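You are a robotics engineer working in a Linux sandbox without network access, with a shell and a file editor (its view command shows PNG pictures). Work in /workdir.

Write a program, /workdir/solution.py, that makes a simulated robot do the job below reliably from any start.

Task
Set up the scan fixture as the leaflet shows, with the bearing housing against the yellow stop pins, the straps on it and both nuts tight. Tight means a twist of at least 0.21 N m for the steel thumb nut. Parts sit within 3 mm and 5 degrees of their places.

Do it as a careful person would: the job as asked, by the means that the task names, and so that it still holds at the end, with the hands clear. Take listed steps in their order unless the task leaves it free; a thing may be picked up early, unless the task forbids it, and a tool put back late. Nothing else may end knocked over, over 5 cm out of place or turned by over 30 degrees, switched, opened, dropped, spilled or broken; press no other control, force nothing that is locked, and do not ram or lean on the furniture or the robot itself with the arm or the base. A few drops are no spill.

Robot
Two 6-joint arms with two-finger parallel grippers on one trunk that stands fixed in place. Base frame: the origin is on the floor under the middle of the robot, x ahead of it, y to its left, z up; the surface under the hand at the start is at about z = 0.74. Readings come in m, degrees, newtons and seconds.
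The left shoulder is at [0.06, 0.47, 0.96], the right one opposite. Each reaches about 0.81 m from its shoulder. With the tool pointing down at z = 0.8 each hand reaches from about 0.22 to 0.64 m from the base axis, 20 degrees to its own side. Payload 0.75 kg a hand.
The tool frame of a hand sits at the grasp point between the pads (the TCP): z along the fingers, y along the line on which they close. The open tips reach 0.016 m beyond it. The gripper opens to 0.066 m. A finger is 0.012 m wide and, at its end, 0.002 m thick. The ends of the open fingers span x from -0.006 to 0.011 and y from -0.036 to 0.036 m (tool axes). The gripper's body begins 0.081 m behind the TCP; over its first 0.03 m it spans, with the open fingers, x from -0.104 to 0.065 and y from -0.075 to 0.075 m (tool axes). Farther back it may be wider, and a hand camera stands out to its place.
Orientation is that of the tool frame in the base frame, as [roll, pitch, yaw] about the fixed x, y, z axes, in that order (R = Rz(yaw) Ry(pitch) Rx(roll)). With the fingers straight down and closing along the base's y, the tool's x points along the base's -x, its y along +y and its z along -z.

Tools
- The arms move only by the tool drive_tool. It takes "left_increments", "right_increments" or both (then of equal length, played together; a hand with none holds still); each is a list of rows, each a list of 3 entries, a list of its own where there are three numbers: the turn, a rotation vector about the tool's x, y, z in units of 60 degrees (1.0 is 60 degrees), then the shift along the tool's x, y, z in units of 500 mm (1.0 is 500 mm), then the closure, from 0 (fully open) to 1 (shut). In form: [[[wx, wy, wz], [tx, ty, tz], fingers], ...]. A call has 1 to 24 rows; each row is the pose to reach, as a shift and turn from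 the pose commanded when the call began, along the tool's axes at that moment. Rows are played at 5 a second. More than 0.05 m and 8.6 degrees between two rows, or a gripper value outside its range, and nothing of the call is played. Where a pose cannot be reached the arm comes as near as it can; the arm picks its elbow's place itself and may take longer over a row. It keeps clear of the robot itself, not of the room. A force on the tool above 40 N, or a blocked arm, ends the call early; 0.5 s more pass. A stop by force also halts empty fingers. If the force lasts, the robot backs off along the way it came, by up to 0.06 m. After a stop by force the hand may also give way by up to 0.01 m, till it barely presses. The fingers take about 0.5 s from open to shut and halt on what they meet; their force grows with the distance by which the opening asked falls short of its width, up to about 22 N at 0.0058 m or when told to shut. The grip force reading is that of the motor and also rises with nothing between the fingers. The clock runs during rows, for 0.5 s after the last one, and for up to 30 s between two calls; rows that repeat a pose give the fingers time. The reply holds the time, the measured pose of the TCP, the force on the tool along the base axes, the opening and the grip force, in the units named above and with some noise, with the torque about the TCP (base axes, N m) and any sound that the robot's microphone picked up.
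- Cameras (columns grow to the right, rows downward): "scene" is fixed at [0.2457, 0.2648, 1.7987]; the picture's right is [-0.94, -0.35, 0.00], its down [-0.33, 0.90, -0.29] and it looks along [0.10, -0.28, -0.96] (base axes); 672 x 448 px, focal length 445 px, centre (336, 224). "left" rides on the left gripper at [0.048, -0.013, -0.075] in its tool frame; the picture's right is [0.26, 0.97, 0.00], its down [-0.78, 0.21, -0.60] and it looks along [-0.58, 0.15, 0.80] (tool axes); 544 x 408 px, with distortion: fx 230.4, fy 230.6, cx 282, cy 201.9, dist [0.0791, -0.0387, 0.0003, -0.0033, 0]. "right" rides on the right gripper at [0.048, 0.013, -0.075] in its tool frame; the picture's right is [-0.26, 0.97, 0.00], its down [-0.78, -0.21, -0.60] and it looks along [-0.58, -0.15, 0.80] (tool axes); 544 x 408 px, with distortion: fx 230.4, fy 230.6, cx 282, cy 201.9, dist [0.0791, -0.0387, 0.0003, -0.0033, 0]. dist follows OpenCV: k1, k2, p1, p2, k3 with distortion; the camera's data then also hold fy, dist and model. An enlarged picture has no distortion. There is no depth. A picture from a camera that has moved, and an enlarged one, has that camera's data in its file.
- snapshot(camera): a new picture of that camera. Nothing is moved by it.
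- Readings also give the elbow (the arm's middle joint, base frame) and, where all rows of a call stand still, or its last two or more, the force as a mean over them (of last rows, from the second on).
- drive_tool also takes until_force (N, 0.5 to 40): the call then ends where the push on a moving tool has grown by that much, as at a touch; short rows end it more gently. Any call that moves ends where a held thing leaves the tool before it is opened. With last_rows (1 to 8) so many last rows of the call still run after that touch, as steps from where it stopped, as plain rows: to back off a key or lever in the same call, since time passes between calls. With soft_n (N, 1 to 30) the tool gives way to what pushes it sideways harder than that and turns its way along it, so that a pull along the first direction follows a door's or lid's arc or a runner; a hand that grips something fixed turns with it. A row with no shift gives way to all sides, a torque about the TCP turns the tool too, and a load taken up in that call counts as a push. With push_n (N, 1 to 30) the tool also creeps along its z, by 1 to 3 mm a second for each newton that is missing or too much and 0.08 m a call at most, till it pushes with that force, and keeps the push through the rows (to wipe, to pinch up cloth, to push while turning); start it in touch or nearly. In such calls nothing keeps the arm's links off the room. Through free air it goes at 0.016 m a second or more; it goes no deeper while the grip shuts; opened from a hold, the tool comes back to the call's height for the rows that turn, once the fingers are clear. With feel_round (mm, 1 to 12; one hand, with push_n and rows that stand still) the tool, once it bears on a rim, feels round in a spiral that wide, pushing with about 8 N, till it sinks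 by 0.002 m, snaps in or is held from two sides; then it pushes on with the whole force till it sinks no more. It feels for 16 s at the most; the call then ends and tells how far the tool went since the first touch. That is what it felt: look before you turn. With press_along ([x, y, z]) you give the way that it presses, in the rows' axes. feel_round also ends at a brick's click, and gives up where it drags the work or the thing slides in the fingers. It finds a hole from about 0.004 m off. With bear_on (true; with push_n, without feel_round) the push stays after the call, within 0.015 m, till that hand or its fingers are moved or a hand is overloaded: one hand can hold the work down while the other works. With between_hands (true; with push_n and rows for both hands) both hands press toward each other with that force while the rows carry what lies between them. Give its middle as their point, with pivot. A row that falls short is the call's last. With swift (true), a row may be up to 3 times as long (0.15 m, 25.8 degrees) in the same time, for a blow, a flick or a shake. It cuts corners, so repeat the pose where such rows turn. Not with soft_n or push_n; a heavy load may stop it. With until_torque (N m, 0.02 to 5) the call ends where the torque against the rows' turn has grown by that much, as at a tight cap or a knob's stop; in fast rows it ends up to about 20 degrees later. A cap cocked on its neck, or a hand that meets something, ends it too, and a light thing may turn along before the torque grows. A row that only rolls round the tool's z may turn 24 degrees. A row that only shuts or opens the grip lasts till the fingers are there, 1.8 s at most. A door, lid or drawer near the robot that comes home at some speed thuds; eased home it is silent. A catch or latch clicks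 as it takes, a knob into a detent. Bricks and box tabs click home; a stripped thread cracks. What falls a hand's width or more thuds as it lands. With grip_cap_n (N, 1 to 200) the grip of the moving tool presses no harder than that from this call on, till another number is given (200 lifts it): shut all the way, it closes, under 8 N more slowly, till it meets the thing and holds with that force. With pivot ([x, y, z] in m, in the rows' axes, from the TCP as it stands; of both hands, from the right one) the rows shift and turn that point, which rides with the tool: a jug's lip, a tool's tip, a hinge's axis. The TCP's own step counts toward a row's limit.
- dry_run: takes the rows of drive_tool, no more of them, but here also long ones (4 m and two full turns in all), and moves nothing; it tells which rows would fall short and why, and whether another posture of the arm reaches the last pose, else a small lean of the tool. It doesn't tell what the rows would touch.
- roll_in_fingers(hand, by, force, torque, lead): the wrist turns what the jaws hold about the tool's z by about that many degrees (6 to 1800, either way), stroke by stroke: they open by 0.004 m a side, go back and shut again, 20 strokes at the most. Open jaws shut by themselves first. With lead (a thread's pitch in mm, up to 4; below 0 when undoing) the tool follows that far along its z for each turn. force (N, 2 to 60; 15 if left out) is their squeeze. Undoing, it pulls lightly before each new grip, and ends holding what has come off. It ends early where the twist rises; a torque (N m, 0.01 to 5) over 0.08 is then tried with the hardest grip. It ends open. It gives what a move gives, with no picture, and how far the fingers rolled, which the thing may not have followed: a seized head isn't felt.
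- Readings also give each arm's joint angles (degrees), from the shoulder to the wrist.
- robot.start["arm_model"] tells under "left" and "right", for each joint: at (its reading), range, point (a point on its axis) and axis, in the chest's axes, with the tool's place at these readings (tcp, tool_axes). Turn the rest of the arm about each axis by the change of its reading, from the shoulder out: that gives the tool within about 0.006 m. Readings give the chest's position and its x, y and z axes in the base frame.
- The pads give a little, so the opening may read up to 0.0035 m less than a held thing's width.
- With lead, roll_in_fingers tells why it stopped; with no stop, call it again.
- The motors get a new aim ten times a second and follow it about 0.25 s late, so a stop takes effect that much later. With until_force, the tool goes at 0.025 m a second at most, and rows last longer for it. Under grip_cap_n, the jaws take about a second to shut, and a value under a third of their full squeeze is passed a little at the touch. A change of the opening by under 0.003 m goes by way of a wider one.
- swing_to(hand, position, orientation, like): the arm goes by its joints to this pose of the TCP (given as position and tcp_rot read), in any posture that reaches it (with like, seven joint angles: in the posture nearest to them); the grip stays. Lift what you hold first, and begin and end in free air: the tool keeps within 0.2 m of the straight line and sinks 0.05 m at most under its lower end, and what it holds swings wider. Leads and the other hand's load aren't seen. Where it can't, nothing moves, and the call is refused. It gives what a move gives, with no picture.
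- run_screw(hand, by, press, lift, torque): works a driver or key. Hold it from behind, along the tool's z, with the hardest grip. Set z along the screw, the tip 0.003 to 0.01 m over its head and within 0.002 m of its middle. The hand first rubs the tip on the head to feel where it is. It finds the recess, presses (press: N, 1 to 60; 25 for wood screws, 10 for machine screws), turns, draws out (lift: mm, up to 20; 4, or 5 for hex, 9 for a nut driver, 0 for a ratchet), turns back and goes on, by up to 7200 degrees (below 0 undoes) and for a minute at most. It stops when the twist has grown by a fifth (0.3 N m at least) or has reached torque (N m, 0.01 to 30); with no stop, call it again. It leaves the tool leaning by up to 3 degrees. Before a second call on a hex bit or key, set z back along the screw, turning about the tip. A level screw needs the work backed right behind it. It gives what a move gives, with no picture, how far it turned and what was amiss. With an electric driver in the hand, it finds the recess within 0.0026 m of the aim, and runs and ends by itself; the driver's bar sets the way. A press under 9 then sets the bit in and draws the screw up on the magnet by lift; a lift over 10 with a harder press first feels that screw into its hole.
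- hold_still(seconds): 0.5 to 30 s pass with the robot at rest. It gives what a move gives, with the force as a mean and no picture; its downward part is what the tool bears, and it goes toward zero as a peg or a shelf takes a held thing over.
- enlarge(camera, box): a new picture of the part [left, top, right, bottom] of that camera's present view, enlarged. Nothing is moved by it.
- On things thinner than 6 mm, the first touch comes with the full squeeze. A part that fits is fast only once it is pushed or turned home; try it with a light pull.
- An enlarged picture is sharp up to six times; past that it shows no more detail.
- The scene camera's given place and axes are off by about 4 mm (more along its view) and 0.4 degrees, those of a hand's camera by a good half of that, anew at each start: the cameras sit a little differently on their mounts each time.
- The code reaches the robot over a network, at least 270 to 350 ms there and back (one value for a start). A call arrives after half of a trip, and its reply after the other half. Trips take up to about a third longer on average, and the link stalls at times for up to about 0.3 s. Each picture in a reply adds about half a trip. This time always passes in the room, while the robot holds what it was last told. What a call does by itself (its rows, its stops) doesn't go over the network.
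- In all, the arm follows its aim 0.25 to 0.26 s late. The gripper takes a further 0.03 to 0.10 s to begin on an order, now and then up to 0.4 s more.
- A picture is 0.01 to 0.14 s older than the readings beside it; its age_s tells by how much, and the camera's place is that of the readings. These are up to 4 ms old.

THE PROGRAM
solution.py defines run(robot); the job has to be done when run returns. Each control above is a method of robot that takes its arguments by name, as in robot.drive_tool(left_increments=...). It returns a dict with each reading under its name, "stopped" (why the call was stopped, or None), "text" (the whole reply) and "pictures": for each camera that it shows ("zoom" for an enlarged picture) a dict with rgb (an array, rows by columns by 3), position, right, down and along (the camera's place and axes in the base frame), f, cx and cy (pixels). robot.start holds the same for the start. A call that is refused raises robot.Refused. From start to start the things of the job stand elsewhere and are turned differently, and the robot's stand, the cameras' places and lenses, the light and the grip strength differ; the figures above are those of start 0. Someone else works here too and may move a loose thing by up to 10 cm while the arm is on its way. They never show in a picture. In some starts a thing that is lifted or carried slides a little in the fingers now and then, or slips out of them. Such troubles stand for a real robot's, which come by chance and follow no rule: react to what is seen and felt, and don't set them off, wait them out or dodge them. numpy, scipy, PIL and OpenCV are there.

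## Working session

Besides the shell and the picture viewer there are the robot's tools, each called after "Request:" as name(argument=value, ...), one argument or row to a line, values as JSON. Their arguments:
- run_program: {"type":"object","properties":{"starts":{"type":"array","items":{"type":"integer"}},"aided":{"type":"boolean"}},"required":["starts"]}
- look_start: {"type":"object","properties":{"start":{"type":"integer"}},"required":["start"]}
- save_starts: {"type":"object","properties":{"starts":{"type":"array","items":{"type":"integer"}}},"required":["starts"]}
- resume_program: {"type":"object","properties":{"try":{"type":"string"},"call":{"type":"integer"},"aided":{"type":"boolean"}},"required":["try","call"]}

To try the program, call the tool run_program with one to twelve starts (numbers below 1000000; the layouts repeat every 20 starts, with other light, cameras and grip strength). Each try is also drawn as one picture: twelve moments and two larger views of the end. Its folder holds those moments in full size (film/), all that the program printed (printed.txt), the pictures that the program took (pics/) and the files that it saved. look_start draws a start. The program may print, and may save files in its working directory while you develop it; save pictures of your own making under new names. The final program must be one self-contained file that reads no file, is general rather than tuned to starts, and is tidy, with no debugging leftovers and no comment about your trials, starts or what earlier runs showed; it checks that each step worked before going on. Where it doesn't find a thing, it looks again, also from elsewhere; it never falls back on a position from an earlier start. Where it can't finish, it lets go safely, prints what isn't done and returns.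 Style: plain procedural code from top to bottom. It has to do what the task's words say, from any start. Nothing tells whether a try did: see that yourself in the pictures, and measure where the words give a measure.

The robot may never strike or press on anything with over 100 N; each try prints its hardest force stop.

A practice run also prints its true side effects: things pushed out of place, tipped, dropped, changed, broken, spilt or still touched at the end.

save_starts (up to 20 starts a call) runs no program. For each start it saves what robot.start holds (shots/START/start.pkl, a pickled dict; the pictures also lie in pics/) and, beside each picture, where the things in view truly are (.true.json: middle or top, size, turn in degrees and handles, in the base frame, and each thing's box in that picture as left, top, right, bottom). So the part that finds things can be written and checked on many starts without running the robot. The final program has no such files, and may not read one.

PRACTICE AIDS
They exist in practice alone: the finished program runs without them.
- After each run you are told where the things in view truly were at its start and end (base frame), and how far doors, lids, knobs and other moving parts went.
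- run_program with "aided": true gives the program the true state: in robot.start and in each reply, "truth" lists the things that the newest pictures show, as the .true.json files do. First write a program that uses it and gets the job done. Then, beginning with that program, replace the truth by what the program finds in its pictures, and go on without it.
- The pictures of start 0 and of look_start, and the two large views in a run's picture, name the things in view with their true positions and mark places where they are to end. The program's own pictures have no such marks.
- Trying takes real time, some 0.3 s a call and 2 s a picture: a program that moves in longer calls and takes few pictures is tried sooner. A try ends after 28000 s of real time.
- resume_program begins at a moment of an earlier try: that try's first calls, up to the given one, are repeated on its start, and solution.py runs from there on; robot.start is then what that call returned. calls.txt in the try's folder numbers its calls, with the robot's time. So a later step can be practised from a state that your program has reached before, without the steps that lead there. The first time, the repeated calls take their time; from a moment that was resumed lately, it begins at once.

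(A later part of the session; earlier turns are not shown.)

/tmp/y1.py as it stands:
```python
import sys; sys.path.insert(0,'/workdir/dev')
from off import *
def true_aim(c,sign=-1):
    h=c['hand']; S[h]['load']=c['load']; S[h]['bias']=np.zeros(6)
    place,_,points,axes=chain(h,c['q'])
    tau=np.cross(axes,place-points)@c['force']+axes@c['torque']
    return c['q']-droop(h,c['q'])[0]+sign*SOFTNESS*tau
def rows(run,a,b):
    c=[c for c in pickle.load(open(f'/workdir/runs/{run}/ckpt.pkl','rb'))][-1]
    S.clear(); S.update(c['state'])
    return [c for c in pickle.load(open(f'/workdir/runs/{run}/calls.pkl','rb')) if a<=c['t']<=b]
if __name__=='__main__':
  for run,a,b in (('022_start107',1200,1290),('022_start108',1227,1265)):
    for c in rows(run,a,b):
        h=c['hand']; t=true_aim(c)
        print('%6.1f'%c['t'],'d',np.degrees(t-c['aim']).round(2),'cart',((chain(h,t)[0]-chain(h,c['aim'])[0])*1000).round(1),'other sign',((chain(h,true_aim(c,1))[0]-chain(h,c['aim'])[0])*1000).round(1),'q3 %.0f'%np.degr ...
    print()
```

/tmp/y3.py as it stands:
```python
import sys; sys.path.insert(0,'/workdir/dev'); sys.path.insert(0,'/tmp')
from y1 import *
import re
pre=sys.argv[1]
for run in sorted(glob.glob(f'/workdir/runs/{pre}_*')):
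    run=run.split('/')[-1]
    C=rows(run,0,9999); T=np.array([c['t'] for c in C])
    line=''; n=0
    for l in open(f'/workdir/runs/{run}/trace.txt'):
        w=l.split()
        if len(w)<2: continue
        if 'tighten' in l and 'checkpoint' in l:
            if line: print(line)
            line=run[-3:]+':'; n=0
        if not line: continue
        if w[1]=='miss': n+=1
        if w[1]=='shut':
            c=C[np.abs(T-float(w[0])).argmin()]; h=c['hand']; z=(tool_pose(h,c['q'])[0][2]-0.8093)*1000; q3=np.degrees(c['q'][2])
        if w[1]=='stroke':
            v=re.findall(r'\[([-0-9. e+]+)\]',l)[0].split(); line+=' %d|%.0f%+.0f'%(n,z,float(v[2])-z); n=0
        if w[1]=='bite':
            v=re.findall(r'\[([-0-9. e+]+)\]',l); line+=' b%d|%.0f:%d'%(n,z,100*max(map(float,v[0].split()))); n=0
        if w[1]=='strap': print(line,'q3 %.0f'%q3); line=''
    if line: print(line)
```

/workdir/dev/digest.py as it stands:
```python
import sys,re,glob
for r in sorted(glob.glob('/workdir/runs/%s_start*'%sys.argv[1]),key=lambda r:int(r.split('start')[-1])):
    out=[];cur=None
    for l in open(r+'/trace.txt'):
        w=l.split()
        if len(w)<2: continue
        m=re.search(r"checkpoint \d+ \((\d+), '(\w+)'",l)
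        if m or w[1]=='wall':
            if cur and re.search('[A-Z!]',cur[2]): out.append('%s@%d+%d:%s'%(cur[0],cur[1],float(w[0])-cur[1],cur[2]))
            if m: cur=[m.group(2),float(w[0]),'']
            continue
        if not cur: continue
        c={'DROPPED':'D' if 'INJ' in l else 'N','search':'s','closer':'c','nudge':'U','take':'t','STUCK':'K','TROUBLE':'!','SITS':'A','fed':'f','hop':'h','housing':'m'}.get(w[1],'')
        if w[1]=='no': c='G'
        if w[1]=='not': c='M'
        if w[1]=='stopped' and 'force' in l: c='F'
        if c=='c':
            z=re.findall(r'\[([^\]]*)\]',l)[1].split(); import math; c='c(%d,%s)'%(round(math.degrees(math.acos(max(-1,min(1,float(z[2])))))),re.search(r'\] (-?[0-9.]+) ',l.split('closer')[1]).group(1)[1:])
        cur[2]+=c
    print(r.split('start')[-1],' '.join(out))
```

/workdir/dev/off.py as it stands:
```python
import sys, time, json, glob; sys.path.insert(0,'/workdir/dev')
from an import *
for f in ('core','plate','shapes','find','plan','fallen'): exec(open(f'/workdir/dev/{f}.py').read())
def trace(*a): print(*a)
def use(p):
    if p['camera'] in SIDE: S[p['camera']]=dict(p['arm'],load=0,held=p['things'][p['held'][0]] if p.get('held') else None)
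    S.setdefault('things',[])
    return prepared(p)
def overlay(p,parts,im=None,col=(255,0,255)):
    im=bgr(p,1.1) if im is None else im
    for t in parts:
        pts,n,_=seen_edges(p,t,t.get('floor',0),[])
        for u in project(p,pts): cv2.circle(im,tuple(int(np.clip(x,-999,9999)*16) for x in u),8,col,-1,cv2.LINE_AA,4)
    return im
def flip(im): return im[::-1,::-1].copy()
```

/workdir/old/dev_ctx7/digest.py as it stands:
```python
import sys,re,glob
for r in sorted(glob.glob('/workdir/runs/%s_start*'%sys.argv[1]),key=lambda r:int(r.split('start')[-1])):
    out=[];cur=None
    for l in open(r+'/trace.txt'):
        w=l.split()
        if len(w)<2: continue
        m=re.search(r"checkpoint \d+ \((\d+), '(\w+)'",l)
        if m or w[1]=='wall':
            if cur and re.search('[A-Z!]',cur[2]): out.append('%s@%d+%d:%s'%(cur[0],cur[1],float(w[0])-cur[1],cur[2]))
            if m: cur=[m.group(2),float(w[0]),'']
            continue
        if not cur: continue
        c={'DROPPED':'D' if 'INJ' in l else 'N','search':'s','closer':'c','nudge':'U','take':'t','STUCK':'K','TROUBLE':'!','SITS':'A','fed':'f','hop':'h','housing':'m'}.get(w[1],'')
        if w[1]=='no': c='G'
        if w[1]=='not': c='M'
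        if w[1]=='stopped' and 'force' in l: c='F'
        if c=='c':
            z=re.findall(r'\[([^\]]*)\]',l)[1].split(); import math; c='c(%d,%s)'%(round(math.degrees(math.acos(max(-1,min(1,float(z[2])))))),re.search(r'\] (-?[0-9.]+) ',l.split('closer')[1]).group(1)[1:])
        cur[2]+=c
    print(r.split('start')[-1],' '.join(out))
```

Request:
run_program(
  starts=[112,113,114,115,116,117,118,119,120,121,122,123],
)

```text
start 112: the program ran to its end; ended at 1681 s after 752 calls; force stops 1, the hardest at 40 N; side effects: none; picture: runs/023_start112/film.png
truly, at the start (base frame, m): red standoff middle [0.493, 0.305, 0.769], turned -69.0 degrees; rest button middle [0.446, 0.287, 0.762], turned -69.0 degrees; yellow stop pin middle [0.421, -0.215, 0.781], turned -120.0 degrees; red standoff middle [0.51, 0.26, 0.769], turned -69.0 degrees; rest button middle [0.463, 0.242, 0.762], turned -69.0 degrees; yellow stop pin middle [0.397, -0.257, 0.781], turned -120.0 degrees; red standoff middle [0.527, 0.215, 0.769], turned -69.0 degrees; rest button middle [0.48, 0.197, 0.762], turned -69.0 degrees; yellow stop pin middle [0.373, -0.299, 0.781], turned -120.0 degrees; white target post middle [0.378, -0.19, 0.774], turned -120.0 degrees; white target post middle [0.354, -0.232, 0.774], turned -120.0 degrees; white target post middle [0.33, -0.274, 0.774], turned -120.0 degrees; white target post middle [0.306, -0.315, 0.774], turned -120.0 degrees; bearing housing middle [0.656, 0.268, 0.76], turned -90.0 degrees; clamp sleeve middle [0.576, -0.207, 0.762], turned -73.0 degrees; green clamp strap middle [0.649, -0.211, 0.745], turned -77.0 degrees
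truly, at the end (base frame, m): red standoff middle [0.598, 0.0, 0.763], turned -100.0 degrees; yellow stop pin middle [0.638, 0.04, 0.777], turned -98.0 degrees; yellow stop pin middle [0.598, 0.081, 0.777], turned -104.0 degrees; yellow stop pin middle [0.638, -0.04, 0.777], turned -142.0 degrees; white target post middle [0.638, 0.12, 0.769], turned -107.0 degrees; white target post middle [0.478, -0.12, 0.769], turned -119.0 degrees; white target post middle [0.638, -0.12, 0.769], turned -163.0 degrees; white target post middle [0.478, 0.12, 0.769], turned -157.0 degrees; bearing housing middle [0.559, 0.002, 0.814], turned -90.0 degrees; clamp sleeve middle [0.518, -0.099, 0.778], turned -61.0 degrees; green clamp strap middle [0.518, -0.081, 0.805], turned 90.0 degrees; clamp sleeve middle [0.518, 0.1, 0.778], turned -45.0 degrees; green clamp strap middle [0.518, 0.081, 0.805], turned -90.0 degrees; steel thumb nut middle [0.518, 0.1, 0.818], turned -124.0 degrees; steel thumb nut middle [0.518, -0.1, 0.818], turned -78.0 degrees; long peg block middle [0.363, -0.265, 0.75], turned -120.0 degrees

start 113: the program ran to its end; ended at 1550 s after 759 calls; force stops 0; side effects: none; picture: runs/023_start113/film.png
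truly, at the start (base frame, m): red standoff middle [0.421, 0.321, 0.769], turned -68.0 degrees; rest button middle [0.374, 0.303, 0.762], turned -68.0 degrees; yellow stop pin middle [0.4, -0.146, 0.781], turned -80.0 degrees; red standoff middle [0.439, 0.276, 0.769], turned -68.0 degrees; rest button middle [0.392, 0.258, 0.762], turned -68.0 degrees; yellow stop pin middle [0.409, -0.194, 0.781], turned -80.0 degrees; red standoff middle [0.456, 0.232, 0.769], turned -68.0 degrees; rest button middle [0.41, 0.213, 0.762], turned -68.0 degrees; yellow stop pin middle [0.417, -0.241, 0.781], turned -80.0 degrees; white target post middle [0.351, -0.155, 0.774], turned -80.0 degrees; white target post middle [0.359, -0.202, 0.774], turned -80.0 degrees; white target post middle [0.367, -0.249, 0.774], turned -80.0 degrees; white target post middle [0.376, -0.297, 0.774], turned -80.0 degrees; bearing housing middle [0.601, 0.273, 0.76], turned -66.0 degrees; clamp sleeve middle [0.558, -0.191, 0.762], turned -64.0 degrees; green clamp strap middle [0.658, -0.22, 0.745], turned -96.0 degrees
truly, at the end (base frame, m): yellow stop pin middle [0.638, 0.04, 0.776], turned -44.0 degrees; red standoff middle [0.518, 0.04, 0.763], turned -55.0 degrees; rest button middle [0.519, -0.041, 0.783], turned -125.0 degrees; red standoff middle [0.518, -0.04, 0.763], turned -124.0 degrees; rest button middle [0.519, 0.04, 0.783], turned -66.0 degrees; yellow stop pin middle [0.598, 0.081, 0.777], turned -53.0 degrees; white target post middle [0.638, 0.12, 0.769], turned -46.0 degrees; white target post middle [0.478, 0.12, 0.769], turned -24.0 degrees; white target post middle [0.478, -0.12, 0.769], turned -77.0 degrees; bearing housing middle [0.558, 0.002, 0.814], turned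 -90.0 degrees; clamp sleeve middle [0.518, 0.1, 0.778], turned -21.0 degrees; green clamp strap middle [0.518, 0.081, 0.805], turned -90.0 degrees; clamp sleeve middle [0.518, -0.1, 0.778], turned -91.0 degrees; green clamp strap middle [0.518, -0.081, 0.805], turned 90.0 degrees; steel thumb nut middle [0.518, 0.1, 0.818], turned -39.0 degrees; short peg block middle [0.415, 0.267, 0.75], turned -68.0 degrees

start 114: the program ran to its end; ended at 1679 s after 740 calls; force stops 0; side effects: none; picture: runs/023_start114/film.png
truly, at the start (base frame, m): red standoff middle [0.476, 0.333, 0.769], turned -80.0 degrees; rest button middle [0.427, 0.325, 0.762], turned -80.0 degrees; yellow stop pin middle [0.373, -0.198, 0.781], turned -64.0 degrees; red standoff middle [0.485, 0.286, 0.769], turned -80.0 degrees; rest button middle [0.435, 0.277, 0.762], turned -80.0 degrees; yellow stop pin middle [0.394, -0.241, 0.781], turned -64.0 degrees; red standoff middle [0.493, 0.239, 0.769], turned -80.0 degrees; rest button middle [0.444, 0.23, 0.762], turned -80.0 degrees; yellow stop pin middle [0.415, -0.284, 0.781], turned -64.0 degrees; white target post middle [0.328, -0.22, 0.774], turned -64.0 degrees; white target post middle [0.349, -0.263, 0.774], turned -64.0 degrees; white target post middle [0.37, -0.306, 0.774], turned -64.0 degrees; white target post middle [0.391, -0.349, 0.774], turned -64.0 degrees; bearing housing middle [0.632, 0.305, 0.76], turned -96.0 degrees; clamp sleeve middle [0.584, -0.213, 0.762], turned -76.0 degrees; green clamp strap middle [0.669, -0.202, 0.745], turned -99.0 degrees
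truly, at the end (base frame, m): yellow stop pin middle [0.638, 0.04, 0.776], turned -66.0 degrees; red standoff middle [0.598, 0.0, 0.763], turned -106.0 degrees; yellow stop pin middle [0.598, 0.081, 0.777], turned -40.0 degrees; red standoff middle [0.518, -0.04, 0.763], turned -128.0 degrees; yellow stop pin middle [0.638, -0.039, 0.776], turned -117.0 degrees; white target post middle [0.638, 0.12, 0.769], turned -57.0 degrees; white target post middle [0.478, -0.12, 0.769], turned -60.0 degrees; white target post middle [0.638, -0.12, 0.769], turned -101.0 degrees; white target post middle [0.478, 0.12, 0.769], turned -69.0 degrees; bearing housing middle [0.558, 0.002, 0.814], turned -90.0 degrees; clamp sleeve middle [0.518, -0.1, 0.778], turned -64.0 degrees; green clamp strap middle [0.518, -0.081, 0.805], turned 90.0 degrees; clamp sleeve middle [0.518, 0.1, 0.778], turned -65.0 degrees; green clamp strap middle [0.518, 0.081, 0.805], turned -90.0 degrees; steel thumb nut middle [0.518, -0.1, 0.818], turned -76.0 degrees; steel thumb nut middle [0.518, 0.1, 0.818], turned 44.0 degrees

start 115: the program ran to its end; ended at 1936 s after 832 calls; force stops 0; side effects: none; picture: runs/023_start115/film.png
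truly, at the start (base frame, m): red standoff middle [0.505, 0.312, 0.769], turned -87.0 degrees; rest button middle [0.455, 0.309, 0.762], turned -87.0 degrees; yellow stop pin middle [0.49, -0.22, 0.781], turned -90.0 degrees; red standoff middle [0.508, 0.264, 0.769], turned -87.0 degrees; rest button middle [0.458, 0.261, 0.762], turned -87.0 degrees; yellow stop pin middle [0.491, -0.268, 0.781], turned -90.0 degrees; red standoff middle [0.51, 0.216, 0.769], turned -87.0 degrees; rest button middle [0.46, 0.213, 0.762], turned -87.0 degrees; yellow stop pin middle [0.491, -0.316, 0.781], turned -90.0 degrees; white target post middle [0.44, -0.22, 0.774], turned -90.0 degrees; white target post middle [0.441, -0.268, 0.774], turned -90.0 degrees; white target post middle [0.441, -0.316, 0.774], turned -90.0 degrees; white target post middle [0.441, -0.364, 0.774], turned -90.0 degrees; bearing housing middle [0.646, 0.315, 0.76], turned -90.0 degrees; clamp sleeve middle [0.574, -0.193, 0.762], turned -103.0 degrees; green clamp strap middle [0.677, -0.214, 0.745], turned -103.0 degrees
truly, at the end (base frame, m): red standoff middle [0.598, 0.0, 0.763], turned -132.0 degrees; yellow stop pin middle [0.639, -0.04, 0.777], turned -53.0 degrees; yellow stop pin middle [0.598, 0.081, 0.777], turned -56.0 degrees; yellow stop pin middle [0.638, 0.04, 0.776], turned -53.0 degrees; white target post middle [0.478, -0.12, 0.769], turned -83.0 degrees; white target post middle [0.638, -0.12, 0.769], turned -127.0 degrees; white target post middle [0.478, 0.12, 0.769], turned -98.0 degrees; white target post middle [0.638, 0.12, 0.769], turned -90.0 degrees; bearing housing middle [0.559, 0.001, 0.814], turned -90.0 degrees; clamp sleeve middle [0.518, 0.1, 0.778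], turned -58.0 degrees; green clamp strap middle [0.518, -0.08, 0.805], turned 90.0 degrees; clamp sleeve middle [0.518, -0.1, 0.778], turned -56.0 degrees; green clamp strap middle [0.518, 0.081, 0.805], turned -90.0 degrees; steel thumb nut middle [0.518, -0.1, 0.818], turned -121.0 degrees; steel thumb nut middle [0.518, 0.1, 0.818], turned -91.0 degrees; long peg block middle [0.466, -0.292, 0.75], turned -90.0 degrees

start 116: the program ran to its end; ended at 1548 s after 712 calls; force stops 0; side effects: none; picture: runs/023_start116/film.png
truly, at the start (base frame, m): red standoff middle [0.411, 0.279, 0.769], turned -60.0 degrees; rest button middle [0.368, 0.254, 0.762], turned -60.0 degrees; yellow stop pin middle [0.501, -0.196, 0.781], turned -88.0 degrees; red standoff middle [0.435, 0.237, 0.769], turned -60.0 degrees; rest button middle [0.391, 0.213, 0.762], turned -60.0 degrees; yellow stop pin middle [0.502, -0.244, 0.781], turned -88.0 degrees; red standoff middle [0.459, 0.196, 0.769], turned -60.0 degrees; rest button middle [0.415, 0.171, 0.762], turned -60.0 degrees; yellow stop pin middle [0.504, -0.292, 0.781], turned -88.0 degrees; white target post middle [0.451, -0.198, 0.774], turned -88.0 degrees; white target post middle [0.452, -0.246, 0.774], turned -88.0 degrees; white target post middle [0.454, -0.294, 0.774], turned -88.0 degrees; white target post middle [0.456, -0.342, 0.774], turned -88.0 degrees; bearing housing middle [0.599, 0.303, 0.76], turned -85.0 degrees; clamp sleeve middle [0.562, -0.222, 0.762], turned -65.0 degrees; green clamp strap middle [0.622, -0.203, 0.745], turned -97.0 degrees
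truly, at the end (base frame, m): red standoff middle [0.598, 0.0, 0.763], turned -34.0 degrees; yellow stop pin middle [0.638, -0.04, 0.776], turned -52.0 degrees; yellow stop pin middle [0.598, 0.081, 0.777], turned -56.0 degrees; yellow stop pin middle [0.638, 0.04, 0.777], turned -53.0 degrees; white target post middle [0.478, -0.12, 0.769], turned -83.0 degrees; white target post middle [0.638, -0.12, 0.769], turned -116.0 degrees; white target post middle [0.478, 0.12, 0.769], turned -87.0 degrees; white target post middle [0.638, 0.12, 0.769], turned -92.0 degrees; bearing housing middle [0.559, 0.002, 0.814], turned -91.0 degrees; clamp sleeve middle [0.518, -0.099, 0.778], turned -53.0 degrees; green clamp strap middle [0.517, 0.082, 0.805], turned -90.0 degrees; clamp sleeve middle [0.517, 0.1, 0.778], turned -37.0 degrees; green clamp strap middle [0.518, -0.081, 0.805], turned 90.0 degrees; steel thumb nut middle [0.518, 0.1, 0.818], turned -67.0 degrees; steel thumb nut middle [0.518, -0.1, 0.818], turned -97.0 degrees; short peg block middle [0.413, 0.225, 0.75], turned -60.0 degrees

start 117: the program ran to its end; ended at 1770 s after 801 calls; force stops 0; side effects: none; picture: runs/023_start117/film.png
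truly, at the start (base frame, m): red standoff middle [0.446, 0.326, 0.769], turned -99.0 degrees; yellow stop pin middle [0.469, -0.193, 0.781], turned -99.0 degrees; red standoff middle [0.439, 0.278, 0.769], turned -99.0 degrees; yellow stop pin middle [0.462, -0.241, 0.781], turned -99.0 degrees; red standoff middle [0.431, 0.231, 0.769], turned -99.0 degrees; rest button middle [0.382, 0.238, 0.762], turned -99.0 degrees; yellow stop pin middle [0.454, -0.288, 0.781], turned -99.0 degrees; white target post middle [0.42, -0.186, 0.774], turned -99.0 degrees; white target post middle [0.412, -0.233, 0.774], turned -99.0 degrees; white target post middle [0.405, -0.281, 0.774], turned -99.0 degrees; white target post middle [0.398, -0.328, 0.774], turned -99.0 degrees; bearing housing middle [0.573, 0.309, 0.76], turned -81.0 degrees; clamp sleeve middle [0.55, -0.249, 0.762], turned -111.0 degrees; green clamp strap middle [0.638, -0.235, 0.745], turned -94.0 degrees; clamp sleeve middle [0.581, -0.191, 0.762], turned -114.0 degrees; green clamp strap middle [0.725, -0.315, 0.745], turned -80.0 degrees
truly, at the end (base frame, m): yellow stop pin middle [0.638, -0.04, 0.776], turned -128.0 degrees; yellow stop pin middle [0.598, 0.081, 0.777], turned -68.0 degrees; red standoff middle [0.598, 0.0, 0.763], turned -128.0 degrees; yellow stop pin middle [0.639, 0.04, 0.777], turned -63.0 degrees; white target post middle [0.478, -0.12, 0.769], turned -98.0 degrees; white target post middle [0.638, -0.12, 0.769], turned -135.0 degrees; white target post middle [0.478, 0.12, 0.769], turned -113.0 degrees; white target post middle [0.638, 0.12, 0.769], turned -88.0 degrees; bearing housing middle [0.559, 0.002, 0.814], turned -90.0 degrees; green clamp strap middle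 [0.518, 0.081, 0.805], turned -91.0 degrees; clamp sleeve middle [0.518, -0.1, 0.778], turned -104.0 degrees; green clamp strap middle [0.518, -0.08, 0.805], turned 90.0 degrees; steel thumb nut middle [0.518, 0.1, 0.818], turned -97.0 degrees; steel thumb nut middle [0.518, -0.1, 0.818], turned -85.0 degrees; short peg block middle [0.414, 0.282, 0.75], turned -99.0 degrees; long peg block middle [0.434, -0.261, 0.75], turned -99.0 degrees

start 118: the program ran to its end; ended at 1712 s after 789 calls; force stops 0; side effects: none; picture: runs/023_start118/film.png
truly, at the start (base frame, m): red standoff middle [0.531, 0.31, 0.769], turned -96.0 degrees; yellow stop pin middle [0.428, -0.208, 0.781], turned -61.0 degrees; red standoff middle [0.525, 0.263, 0.769], turned -96.0 degrees; rest button middle [0.476, 0.268, 0.762], turned -96.0 degrees; yellow stop pin middle [0.452, -0.249, 0.781], turned -61.0 degrees; red standoff middle [0.52, 0.215, 0.769], turned -96.0 degrees; rest button middle [0.471, 0.221, 0.762], turned -96.0 degrees; yellow stop pin middle [0.475, -0.291, 0.781], turned -61.0 degrees; white target post middle [0.385, -0.232, 0.774], turned -61.0 degrees; white target post middle [0.408, -0.274, 0.774], turned -61.0 degrees; white target post middle [0.432, -0.316, 0.774], turned -61.0 degrees; white target post middle [0.455, -0.358, 0.774], turned -61.0 degrees; bearing housing middle [0.65, 0.256, 0.76], turned -90.0 degrees; clamp sleeve middle [0.707, -0.202, 0.762], turned -109.0 degrees; green clamp strap middle [0.579, -0.209, 0.745], turned -65.0 degrees; clamp sleeve middle [0.605, -0.286, 0.762], turned -54.0 degrees
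truly, at the end (base frame, m): red standoff middle [0.518, -0.04, 0.763], turned -99.0 degrees; yellow stop pin middle [0.638, -0.04, 0.776], turned -122.0 degrees; red standoff middle [0.598, 0.0, 0.763], turned -134.0 degrees; yellow stop pin middle [0.598, 0.081, 0.777], turned -29.0 degrees; yellow stop pin middle [0.638, 0.04, 0.777], turned -58.0 degrees; white target post middle [0.478, 0.12, 0.769], turned -17.0 degrees; white target post middle [0.478, -0.12, 0.769], turned -50.0 degrees; white target post middle [0.638, -0.12, 0.769], turned -92.0 degrees; white target post middle [0.638, 0.12, 0.769], turned 4.0 degrees; bearing housing middle [0.558, 0.001, 0.814], turned -91.0 degrees; clamp sleeve middle [0.518, -0.1, 0.778], turned -123.0 degrees; green clamp strap middle [0.517, 0.081, 0.805], turned -90.0 degrees; clamp sleeve middle [0.519, 0.1, 0.778], turned 0.0 degrees; green clamp strap middle [0.518, -0.081, 0.805], turned 90.0 degrees; steel thumb nut middle [0.518, -0.1, 0.818], turned -103.0 degrees; steel thumb nut middle [0.518, 0.1, 0.818], turned -27.0 degrees

start 119: the program ran to its end; ended at 1607 s after 765 calls; force stops 0; side effects: none; picture: runs/023_start119/film.png
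truly, at the start (base frame, m): red standoff middle [0.481, 0.296, 0.769], turned -124.0 degrees; rest button middle [0.439, 0.324, 0.762], turned -124.0 degrees; yellow stop pin middle [0.467, -0.216, 0.781], turned -119.0 degrees; red standoff middle [0.454, 0.256, 0.769], turned -124.0 degrees; rest button middle [0.412, 0.285, 0.762], turned -124.0 degrees; yellow stop pin middle [0.444, -0.258, 0.781], turned -119.0 degrees; red standoff middle [0.427, 0.217, 0.769], turned -124.0 degrees; rest button middle [0.385, 0.245, 0.762], turned -124.0 degrees; yellow stop pin middle [0.421, -0.3, 0.781], turned -119.0 degrees; white target post middle [0.423, -0.192, 0.774], turned -119.0 degrees; white target post middle [0.4, -0.234, 0.774], turned -119.0 degrees; white target post middle [0.377, -0.276, 0.774], turned -119.0 degrees; white target post middle [0.354, -0.318, 0.774], turned -119.0 degrees; bearing housing middle [0.611, 0.254, 0.76], turned -100.0 degrees; clamp sleeve middle [0.584, -0.205, 0.762], turned -116.0 degrees; green clamp strap middle [0.672, -0.223, 0.745], turned -90.0 degrees
truly, at the end (base frame, m): red standoff middle [0.598, 0.0, 0.763], turned -113.0 degrees; yellow stop pin middle [0.598, 0.08, 0.777], turned -97.0 degrees; yellow stop pin middle [0.638, -0.04, 0.776], turned -141.0 degrees; yellow stop pin middle [0.638, 0.04, 0.776], turned -85.0 degrees; white target post middle [0.638, -0.12, 0.769], turned -157.0 degrees; white target post middle [0.478, -0.12, 0.769], turned -113.0 degrees; white target post middle [0.478, 0.12, 0.769], turned -135.0 degrees; white target post middle [0.638, 0.12, 0.769], turned -112.0 degrees; bearing housing middle [0.558, 0.001, 0.814], turned -89.0 degrees; clamp sleeve middle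 [0.518, -0.099, 0.778], turned -104.0 degrees; green clamp strap middle [0.519, -0.081, 0.805], turned 89.0 degrees; clamp sleeve middle [0.519, 0.1, 0.778], turned -77.0 degrees; green clamp strap middle [0.518, 0.081, 0.805], turned -90.0 degrees; steel thumb nut middle [0.518, 0.1, 0.818], turned -25.0 degrees; steel thumb nut middle [0.518, -0.1, 0.818], turned -108.0 degrees; long peg block middle [0.41, -0.267, 0.75], turned -119.0 degrees

start 120: the program ran to its end; ended at 1526 s after 736 calls; force stops 0; side effects: none; picture: runs/023_start120/film.png
truly, at the start (base frame, m): red standoff middle [0.439, 0.291, 0.769], turned -114.0 degrees; rest button middle [0.393, 0.311, 0.762], turned -114.0 degrees; yellow stop pin middle [0.441, -0.216, 0.781], turned -106.0 degrees; red standoff middle [0.42, 0.247, 0.769], turned -114.0 degrees; rest button middle [0.374, 0.267, 0.762], turned -114.0 degrees; yellow stop pin middle [0.427, -0.263, 0.781], turned -106.0 degrees; red standoff middle [0.401, 0.203, 0.769], turned -114.0 degrees; rest button middle [0.355, 0.223, 0.762], turned -114.0 degrees; yellow stop pin middle [0.414, -0.309, 0.781], turned -106.0 degrees; white target post middle [0.393, -0.202, 0.774], turned -106.0 degrees; white target post middle [0.379, -0.249, 0.774], turned -106.0 degrees; white target post middle [0.366, -0.295, 0.774], turned -106.0 degrees; white target post middle [0.352, -0.341, 0.774], turned -106.0 degrees; bearing housing middle [0.596, 0.293, 0.76], turned -69.0 degrees; clamp sleeve middle [0.542, -0.216, 0.762], turned -106.0 degrees; green clamp strap middle [0.617, -0.208, 0.745], turned -98.0 degrees
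truly, at the end (base frame, m): yellow stop pin middle [0.638, -0.04, 0.776], turned -115.0 degrees; yellow stop pin middle [0.598, 0.08, 0.777], turned -75.0 degrees; red standoff middle [0.598, 0.0, 0.763], turned -136.0 degrees; yellow stop pin middle [0.638, 0.04, 0.777], turned -106.0 degrees; white target post middle [0.478, -0.12, 0.769], turned -105.0 degrees; white target post middle [0.638, -0.12, 0.769], turned -150.0 degrees; white target post middle [0.478, 0.12, 0.769], turned -122.0 degrees; white target post middle [0.638, 0.12, 0.769], turned -96.0 degrees; bearing housing middle [0.559, 0.001, 0.814], turned -90.0 degrees; clamp sleeve middle [0.518, -0.1, 0.778], turned -84.0 degrees; green clamp strap middle [0.519, 0.081, 0.805], turned -90.0 degrees; clamp sleeve middle [0.518, 0.1, 0.778], turned -78.0 degrees; green clamp strap middle [0.518, -0.081, 0.805], turned 90.0 degrees; steel thumb nut middle [0.518, -0.1, 0.818], turned -104.0 degrees; steel thumb nut middle [0.518, 0.1, 0.818], turned -56.0 degrees; long peg block middle [0.396, -0.279, 0.75], turned -106.0 degrees

start 121: the program ran to its end; ended at 1468 s after 678 calls; force stops 0; side effects: none; picture: runs/023_start121/film.png
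truly, at the start (base frame, m): red standoff middle [0.495, 0.336, 0.769], turned -107.0 degrees; rest button middle [0.447, 0.351, 0.762], turned -107.0 degrees; yellow stop pin middle [0.531, -0.216, 0.781], turned -104.0 degrees; red standoff middle [0.48, 0.29, 0.769], turned -107.0 degrees; rest button middle [0.433, 0.305, 0.762], turned -107.0 degrees; yellow stop pin middle [0.52, -0.263, 0.781], turned -104.0 degrees; red standoff middle [0.466, 0.244, 0.769], turned -107.0 degrees; rest button middle [0.418, 0.259, 0.762], turned -107.0 degrees; yellow stop pin middle [0.508, -0.309, 0.781], turned -104.0 degrees; white target post middle [0.483, -0.204, 0.774], turned -104.0 degrees; white target post middle [0.471, -0.25, 0.774], turned -104.0 degrees; white target post middle [0.459, -0.297, 0.774], turned -104.0 degrees; white target post middle [0.448, -0.343, 0.774], turned -104.0 degrees; bearing housing middle [0.643, 0.29, 0.76], turned -82.0 degrees; clamp sleeve middle [0.588, -0.215, 0.762], turned -93.0 degrees; green clamp strap middle [0.652, -0.234, 0.745], turned -105.0 degrees
truly, at the end (base frame, m): yellow stop pin middle [0.639, -0.04, 0.777], turned -117.0 degrees; yellow stop pin middle [0.598, 0.081, 0.777], turned -67.0 degrees; red standoff middle [0.598, 0.0, 0.763], turned -129.0 degrees; yellow stop pin middle [0.638, 0.04, 0.777], turned -104.0 degrees; white target post middle [0.638, -0.12, 0.769], turned -135.0 degrees; white target post middle [0.478, -0.12, 0.769], turned -92.0 degrees; white target post middle [0.478, 0.12, 0.769], turned -113.0 degrees; white target post middle [0.638, 0.12, 0.769], turned -88.0 degrees; bearing housing middle [0.559, 0.002, 0.814], turned -90.0 degrees; clamp sleeve middle [0.518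, -0.1, 0.778], turned -60.0 degrees; green clamp strap middle [0.517, 0.081, 0.805], turned -91.0 degrees; clamp sleeve middle [0.518, 0.1, 0.778], turned -30.0 degrees; green clamp strap middle [0.518, -0.081, 0.805], turned 90.0 degrees; steel thumb nut middle [0.518, -0.1, 0.818], turned -104.0 degrees; steel thumb nut middle [0.518, 0.1, 0.818], turned -42.0 degrees; short peg block middle [0.456, 0.298, 0.75], turned -107.0 degrees

start 122: the program ran to its end; ended at 1628 s after 736 calls; force stops 0; side effects: none; picture: runs/023_start122/film.png
truly, at the start (base frame, m): red standoff middle [0.408, 0.238, 0.769], turned -105.0 degrees; rest button middle [0.36, 0.251, 0.762], turned -105.0 degrees; yellow stop pin middle [0.395, -0.198, 0.781], turned -72.0 degrees; red standoff middle [0.396, 0.192, 0.769], turned -105.0 degrees; rest button middle [0.348, 0.205, 0.762], turned -105.0 degrees; yellow stop pin middle [0.41, -0.244, 0.781], turned -72.0 degrees; red standoff middle [0.384, 0.146, 0.769], turned -105.0 degrees; rest button middle [0.335, 0.158, 0.762], turned -105.0 degrees; yellow stop pin middle [0.426, -0.289, 0.781], turned -72.0 degrees; white target post middle [0.348, -0.214, 0.774], turned -72.0 degrees; white target post middle [0.363, -0.26, 0.774], turned -72.0 degrees; white target post middle [0.378, -0.305, 0.774], turned -72.0 degrees; white target post middle [0.393, -0.351, 0.774], turned -72.0 degrees; bearing housing middle [0.628, 0.325, 0.76], turned -101.0 degrees; clamp sleeve middle [0.615, -0.2, 0.762], turned -89.0 degrees; green clamp strap middle [0.545, -0.215, 0.745], turned -122.0 degrees
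truly, at the end (base frame, m): yellow stop pin middle [0.598, 0.081, 0.777], turned -50.0 degrees; yellow stop pin middle [0.638, 0.04, 0.776], turned -45.0 degrees; yellow stop pin middle [0.639, -0.04, 0.777], turned -111.0 degrees; white target post middle [0.638, 0.12, 0.769], turned -56.0 degrees; white target post middle [0.478, -0.12, 0.769], turned -67.0 degrees; white target post middle [0.638, -0.12, 0.769], turned -97.0 degrees; white target post middle [0.478, 0.12, 0.769], turned -49.0 degrees; bearing housing middle [0.558, 0.001, 0.814], turned -90.0 degrees; clamp sleeve middle [0.518, -0.099, 0.778], turned -76.0 degrees; green clamp strap middle [0.518, 0.081, 0.805], turned -90.0 degrees; clamp sleeve middle [0.518, 0.1, 0.778], turned -44.0 degrees; green clamp strap middle [0.518, -0.081, 0.805], turned 91.0 degrees; steel thumb nut middle [0.518, -0.1, 0.818], turned -120.0 degrees; steel thumb nut middle [0.518, 0.1, 0.818], turned -88.0 degrees; long peg block middle [0.394, -0.274, 0.75], turned -72.0 degrees; short peg block middle [0.372, 0.199, 0.75], turned -105.0 degrees

start 123: the program ran to its end; ended at 1798 s after 787 calls; force stops 0; side effects: none; picture: runs/023_start123/film.png
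truly, at the start (base frame, m): red standoff middle [0.426, 0.177, 0.769], turned -103.0 degrees; rest button middle [0.377, 0.188, 0.762], turned -103.0 degrees; yellow stop pin middle [0.509, -0.244, 0.781], turned -92.0 degrees; red standoff middle [0.415, 0.13, 0.769], turned -103.0 degrees; rest button middle [0.366, 0.141, 0.762], turned -103.0 degrees; yellow stop pin middle [0.507, -0.292, 0.781], turned -92.0 degrees; red standoff middle [0.404, 0.083, 0.769], turned -103.0 degrees; rest button middle [0.355, 0.095, 0.762], turned -103.0 degrees; yellow stop pin middle [0.505, -0.34, 0.781], turned -92.0 degrees; white target post middle [0.459, -0.242, 0.774], turned -92.0 degrees; white target post middle [0.457, -0.29, 0.774], turned -92.0 degrees; white target post middle [0.455, -0.338, 0.774], turned -92.0 degrees; white target post middle [0.453, -0.386, 0.774], turned -92.0 degrees; bearing housing middle [0.602, 0.286, 0.76], turned -77.0 degrees; clamp sleeve middle [0.697, -0.141, 0.762], turned -127.0 degrees; green clamp strap middle [0.705, -0.22, 0.745], turned -106.0 degrees
truly, at the end (base frame, m): yellow stop pin middle [0.638, -0.04, 0.777], turned -41.0 degrees; yellow stop pin middle [0.598, 0.081, 0.777], turned -48.0 degrees; red standoff middle [0.518, -0.04, 0.763], turned -149.0 degrees; yellow stop pin middle [0.639, 0.04, 0.777], turned -79.0 degrees; white target post middle [0.478, -0.12, 0.769], turned -83.0 degrees; white target post middle [0.638, -0.12, 0.769], turned -115.0 degrees; white target post middle [0.478, 0.12, 0.769], turned -49.0 degrees; white target post middle [0.638, 0.12, 0.769], turned 0.0 degrees; bearing housing middle [0.559, 0.002, 0.814], turned -90.0 degrees; clamp sleeve middle [0.519, -0.1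, 0.778], turned -145.0 degrees; green clamp strap middle [0.518, -0.08, 0.805], turned 90.0 degrees; clamp sleeve middle [0.518, 0.1, 0.778], turned -31.0 degrees; green clamp strap middle [0.519, 0.081, 0.805], turned -90.0 degrees; steel thumb nut middle [0.518, 0.1, 0.818], turned -76.0 degrees; steel thumb nut middle [0.518, -0.1, 0.818], turned -71.0 degrees; long peg block middle [0.481, -0.315, 0.75], turned -92.0 degrees
```

```bash
cd /workdir && python dev/digest.py 023; grep -l "TROUBLE\|Traceback" runs/023_*/trace.txt; python /tmp/y3.py 023; grep -h "stopped" runs/023_start112/trace.txt | cut -c1-200; grep -h " strap -\?[0-9]" runs/023_*/trace.txt | tr '\n' ' '
```

```text
112 housing@622+199:Msc(0,.77)tFhhhhmhhhhhhm
113 
114 nut@809+371:tMsc(0,.84)tf
115 strap@776+375:ttNsc(180,.76)tAsc(0,.85)ttf
116 
117 strap@732+260:sc(0,.78)Usc(0,.79)ttf
118 strap@737+138:tNsc(0,.88)tf
119 
120 
121 
122 housing@586+153:Msc(0,.8)thhhhhm
123 button@258+130:tNsc(0,.95)tf nut@1301+263:tfA
112: 1|27-2 4|26-1 2|23-1 2|26-1 2|24-1 3|24-1 2|26-1 6|23-1 b1|24:49 b1|23:40 q3 40
112: 3|27-3 3|26-2 6|25-1 1|25-1 1|27-1 1|24-1 1|24-1 3|23-0 b1|25:52 b1|23:53 q3 35
113: 7|26-1 5|27-1 2|25-1 2|26-1 1|26-1 1|23-1 6|23-1 3|25+1 b1|22:45 b1|23:28 b5|27:27 b1|23:27 b1|24:38 b1|24:54 q3 39
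113: 6|24-1 3|27-1 3|25-1 3|23-1 2|24-1 4|26-1 4|25-1 1|24-1 b1|23:46 b4|25:48 q3 34
114: 6|24-1 2|27-1 5|26-1 3|24-1 1|23-1 1|23-1 1|24-1 1|23-1 b4|22:45 b2|23:54 q3 39
114: 5|26-2 2|26-1 1|26-2 2|26-1 2|26-1 2|24-1 2|25-1 1|23+0 b3|22:53 b1|22:60 q3 32
115: 1|24-1 1|26-1 2|26-1 4|24-1 1|23-1 1|24-1 4|24-1 3|23-0 b1|23:43 b1|23:61 q3 42
115: 6|25-1 2|25-1 1|25-1 4|25-1 1|24-1 3|25-1 2|25-1 1|23-0 b1|23:54 b1|24:65 q3 40
116: 1|25-1 1|26-1 1|25-1 1|26-1 4|25-1 1|22-1 1|25-1 1|24-1 b3|25:50 b4|23:51 q3 40
116: 3|28-1 1|25-1 6|25-1 6|26-1 3|24-1 3|23-0 1|26-1 2|22-0 b1|24:50 b1|23:61 q3 38
117: 2|25-1 12|25-2 2|27-1 8|25-1 1|25-1 1|25-1 1|23-1 6|26-1 b3|23:49 b6|26:31 b1|23:48 q3 37
117: 3|28-1 5|27-1 1|23-1 1|25-1 1|23-1 3|26-1 4|24-1 3|23-0 b1|24:45 b1|23:46 q3 39
118: 3|27-2 2|26-2 3|26-0 2|24-0 3|26-0 1|25-1 1|23-1 4|24-0 b6|24:49 b3|25:55 q3 31
118: 1|25-1 1|25-1 1|25-1 6|27-1 1|24-1 2|25-1 1|24-1 1|24-0 b3|22:51 b2|23:48 q3 41
119: 4|27-1 1|27-1 1|22-1 3|27-1 4|24-1 1|23-1 3|26-1 5|24-0 b2|25:41 b2|24:48 q3 38
119: 1|26-1 5|26-1 1|26-1 6|25-1 3|24-1 3|26-1 5|25-1 5|25-1 b1|23:45 b6|25:22 b6|22:31 b1|24:46 q3 39
120: 5|25-1 5|25-1 4|27-1 4|25-1 1|24-1 1|23-1 1|17-0 1|23-1 b3|23:48 b1|23:54 q3 35
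120: 4|28-1 10|25-1 5|27-1 1|26-1 2|26-1 6|25-1 4|24-1 1|23-1 b2|22:53 b3|23:48 q3 37
121: 1|27-1 3|25-1 1|26-1 1|25-1 2|24-1 1|23-1 1|25-1 1|23-0 b1|23:54 b2|24:54 q3 34
121: 2|26-1 1|26-1 1|25-1 2|25-1 3|24-0 3|26-1 1|24-1 1|22-0 b2|25:55 b4|25:54 q3 42
122: 2|27-1 7|27-1 2|27-1 1|25-1 2|23-1 1|23-1 1|25-1 2|22+0 b1|22:50 b1|24:33 b1|24:60 q3 37
122: 3|27-1 1|26-1 2|26-0 1|25-0 2|24+0 2|26-1 1|25-1 2|24+0 b2|25:55 b4|24:59 q3 31
123: 2|26-2 1|25-1 2|27-1 1|24-1 1|24-1 1|25-1 1|23-1 4|25-0 b4|25:45 b4|23:49 q3 42
123: 1|28-1 1|27-2 1|26-1 1|25-1 1|25-1 3|24-1 6|24-0 2|24+0 b1|24:52 b1|22:52 q3 30
 737.2 stopped left stopped in row 5 (left hand): the force on the tool passed its limit at 40 N (the readings are from after the stop); the commanded pose is now the measured one
1218.3 stopped left stopped in row 10 (left hand): the torque grew by the amount asked; the commanded pose is now the measured one
1468.1 stopped right stopped in row 10 (right hand): the torque grew by the amount asked; the commanded pose is now the measured one
1268.3    strap 0.5 0.63 1514.2    strap 0.4 0.66 1136.1    strap -0.2 0.72 1397.7    strap 0.3 0.62 1181.2    strap 0.5 0.7 1469.1    strap 0.4 0.62 1512.6    strap -0.1 0.6 1757.8    strap 0.2 0.74 1084.7    strap -0.4 0.67 1359.2    strap 0.8 0.62 1336.6    strap -0.3 0.63 1589.6    strap 0.4 0.72 1175.4    strap -0.4 0.67 1423.9    strap -0.2 0.59 1107.3    strap -0.1 0.69 1416.8    strap -1.0 0.67 1053.6    strap 0.3 0.76 1342.0    strap -0.5 0.7 1017.1    strap -1.3 0.62 1290.2    strap -0.1 0.71 1157.0    strap -0.0 0.68 1429.7    strap 0.8 0.71 1301.1    strap -0.3 0.67 1564.9    strap 0.7 0.67 
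```

View /workdir/runs/023_start113/film.png

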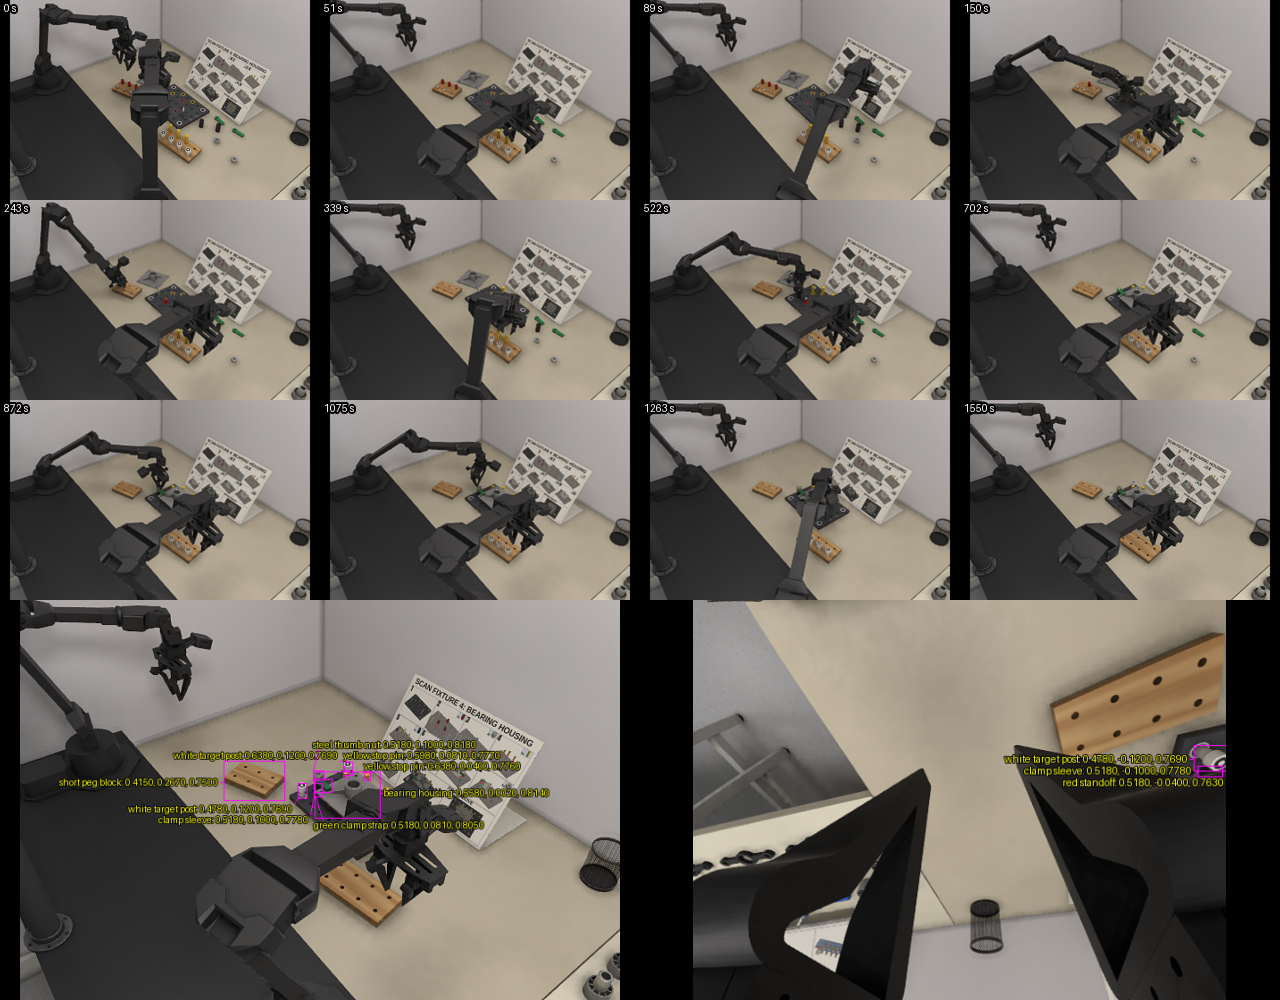

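```bash
cd /workdir && awk '$1>700 && $1<760' runs/023_start112/trace.txt | cut -c1-200; echo ------; grep -n "stroke\|bite\|shut\|miss" runs/023_start120/trace.txt | awk '$2>990 && $2<1075' | cut -c1-160 | head -50; echo; tail -32 runs/023_start113/trace.txt | cut -c1-160
```

```text
 726.6 take left housing lean 30 at [702.08 244.07 740.44] moved [ 0.63 -0.26 -0.44] 0.82
 730.3    miss [ 0.89 -0.72  3.06]
 731.7    miss [-1.09 -0.34 -0.34]
 733.5    shut 45.5
 737.2 stopped left stopped in row 5 (left hand): the force on the tool passed its limit at 40 N (the readings are from after the stop); the commanded pose is now the measured one
 744.6    in hand [ 0.67  0.01 -0.16] [ 0.03 -0.52 -0.27] 0.78
 750.6    in hand [-0.23  0.09  0.33] [ 0.    0.39 -0.01] 0.76
 750.6    down [2.02 1.14 1.18] 0.28892432764590564
 755.4    hop [ 0.74 -0.46  1.51] 0.09 [-1.45  0.07 -1.57] [-1.9, 1.0, 4.0]
 759.1    hop [ 1.2  -0.4   1.33] -0.09 [-2.18  0.12 -2.06] [-2.7, 1.5, 4.9]
------
314: 992.1    stroke -149 0.15 0.0265 [-1.6   1.26 16.81]

1469.3    miss [ 0.1   1.24 -0.92]
1470.7    miss [ 0.29 -1.34 -0.31]
1474.7    fed [ 0.41 -0.25 -4.26] [-1.5, 0.5, 2.5]
1476.8    pressed [ 0.62 -0.36 -0.08] [-2.5, 2.3, 6.4]
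1476.8    in hand [-0.28 -0.16  0.47] [ 0.04 -0.26  0.  ] 0.87
1476.8    held off [0.57 0.4  0.49]
1481.6    sits [-0.15 -0.22  0.36] [-0.05 -0.06  0.  ] 0.9
1481.6 == checkpoint 20 (18, 'post') call 726
1490.4 take right post lean 30 at [ 378.   -296.75  761.01] moved [ 1.05  1.16 -0.05] 0.88
1493.6    miss [ 0.07 -0.37  0.18]
1494.8    shut 22.5
1501.9 plate right [-0.11 -0.23  0.7  -0.12  0.34 -0.05]
1501.9    in hand [ 0.99 -0.21  0.34] [-0.1  -0.46  0.  ] 0.88
1505.3    miss [0.4  0.36 2.29]
1508.5    fed [ 0.46  0.24 -6.12] [-11.2, -7.3, 2.2]
1510.6    pressed [0.95 0.94 0.26] [-11.2, -7.3, 8.2]
1510.6    in hand [-0.52 -0.31 -0.16] [-0.08  0.05  0.  ] 0.92
1510.6    held off [0.78 0.1  0.15]
1515.4    sits [ 0.3   0.14 -0.11] [ 0.03 -0.03  0.  ] 0.95
1515.4 == checkpoint 21 (19, 'post') call 742
1519.9 take right post lean 0 at [ 369.78 -249.42  761.02] moved [ 0.06  0.49 -0.03] 0.89
1523.1    miss [ 0.78 -0.6  -1.03]
1524.3    shut 22.3
1530.8    in hand [ 0.39 -0.83 -0.26] [ 0.02 -0.15  0.  ] 0.91
1534.2    miss [-0.72 -1.72 -2.77]
1535.7    miss [ 0.61 -0.13 -2.3 ]
1538.1    fed [-0.74 -1.03 -4.01] [-3.5, -4.0, 2.9]
1540.1    pressed [0.8  0.37 0.56] [-7.7, -6.8, 5.3]
1540.1    in hand [-0.3   0.25 -0.03] [ 0.01  0.97 -0.  ] 0.96
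1540.1    held off [0.56 0.53 0.91]
1545.0    sits [0.31 0.55 0.42] [-0.04  0.02 -0.  ] 0.95
1549.6 wall 1486.3224794864655 cpu 66.541397828
```

```bash
cd /workdir && cat dev/nutcalls.py; cat dev/tv.sh; cat /tmp/y1.py; sed -n '/checkpoint.*nut/,$p' runs/023_start123/trace.txt | awk '$1>1295 && $1<1400' | cut -c1-170
```

```text
import sys; sys.path.insert(0,'/workdir/dev')
from off import *
run,a,b=sys.argv[1],float(sys.argv[2]),float(sys.argv[3])
c=[c for c in pickle.load(open(f'/workdir/runs/{run}/ckpt.pkl','rb')) if c['t']<=a+1][-1]
S.clear(); S.update(c['state'])
for c in pickle.load(open(f'/workdir/runs/{run}/calls.pkl','rb')):
    if a<=c['t']<=b:
        h=c['hand']; stud=STUDS[h=='right']+UP*0.0533
        print('%6.1f'%c['t'],h[0],'pos',((tool_pose(h,c['q'])[0]-stud)*1000).round(1),'aimpos',((chain(h,c['aim'])[0]-chain(h,c['q'])[0])*1000).round(1),'q6 %4.0f'%np.degrees(c['q'][5]),'q-aim',np.degrees(c['q']-c['aim']).round(2),'bias',np.degrees(c['bias'][:5]).round(2),'F',c['force'],'op %.1f'%(c['opening']*1000))
#!/bin/sh
# tv.sh run from to
awk -v a="$2" -v b="$3" '$1+0>=a && $1+0<=b' /workdir/runs/$1/trace.txt | grep -v "  miss \| plate \|  shut " | cut -c1-${4:-170}
import sys; sys.path.insert(0,'/workdir/dev')
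from off import *
def true_aim(c,sign=-1):
    h=c['hand']; S[h]['load']=c['load']; S[h]['bias']=np.zeros(6)
    place,_,points,axes=chain(h,c['q'])
    tau=np.cross(axes,place-points)@c['force']+axes@c['torque']
    return c['q']-droop(h,c['q'])[0]+sign*SOFTNESS*tau
def rows(run,a,b):
    c=[c for c in pickle.load(open(f'/workdir/runs/{run}/ckpt.pkl','rb'))][-1]
    S.clear(); S.update(c['state'])
    return [c for c in pickle.load(open(f'/workdir/runs/{run}/calls.pkl','rb')) if a<=c['t']<=b]
if __name__=='__main__':
  for run,a,b in (('022_start107',1200,1290),('022_start108',1227,1265)):
    for c in rows(run,a,b):
        h=c['hand']; t=true_aim(c)
        print('%6.1f'%c['t'],'d',np.degrees(t-c['aim']).round(2),'cart',((chain(h,t)[0]-chain(h,c['aim'])[0])*1000).round(1),'other sign',((chain(h,true_aim(c,1))[0]-chain(h,c['aim'])[0])*1000).round(1),'q3 %.0f'%np.degrees(c['q'][2]))
    print()
1301.1    strap -0.3 0.67
1301.1 == checkpoint 17 (15, 'nut') call 569
1313.1 take right nut lean 15 at [ 669.17 -403.49  740.  ] moved [-1.72 -1.06  0.01] 0.88
1316.5    miss [ 0.16 -0.78 -0.48]
1317.8    shut 27.1
1324.0 plate right [-0.54  0.11  0.05  0.01 -0.09 -0.04]
1324.0    in hand [-0.05 -0.52 -0.15] [ 0.02  0.16 -0.  ] 0.96
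1327.5    miss [ 0.83 -1.23 -0.58]
1329.0    miss [2.02 0.1  0.34]
1333.5    fed [-0.48 -0.88 -5.55] [2.6, 1.2, 1.4]
1333.5    in hand [-0.14  0.25 -0.36] [0.01 0.1  0.  ] 0.94
1333.5    held off [1.07 2.29 0.32]
1338.5    sits [-0.1  -0.1   0.55] [0.12 0.03 0.  ] 0.79
1338.5 == checkpoint 18 tighten call 588
1348.3    miss [-0.03 -0.76  1.35]
1350.2    shut 26.5
1358.6    stroke 148 0.1 0.0266 [ 1.17 -1.29 26.75]
1369.6    miss [ 0.06 -0.28  0.63]
1370.9    shut 27.0
1378.9    stroke 148 0.11 0.0266 [ 1.2  -1.35 25.22]
1389.9    miss [ 0.74 -0.11  1.36]
1391.7    shut 26.5
1399.1    stroke 148 0.1 0.0265 [ 1.35 -0.99 24.97]
```

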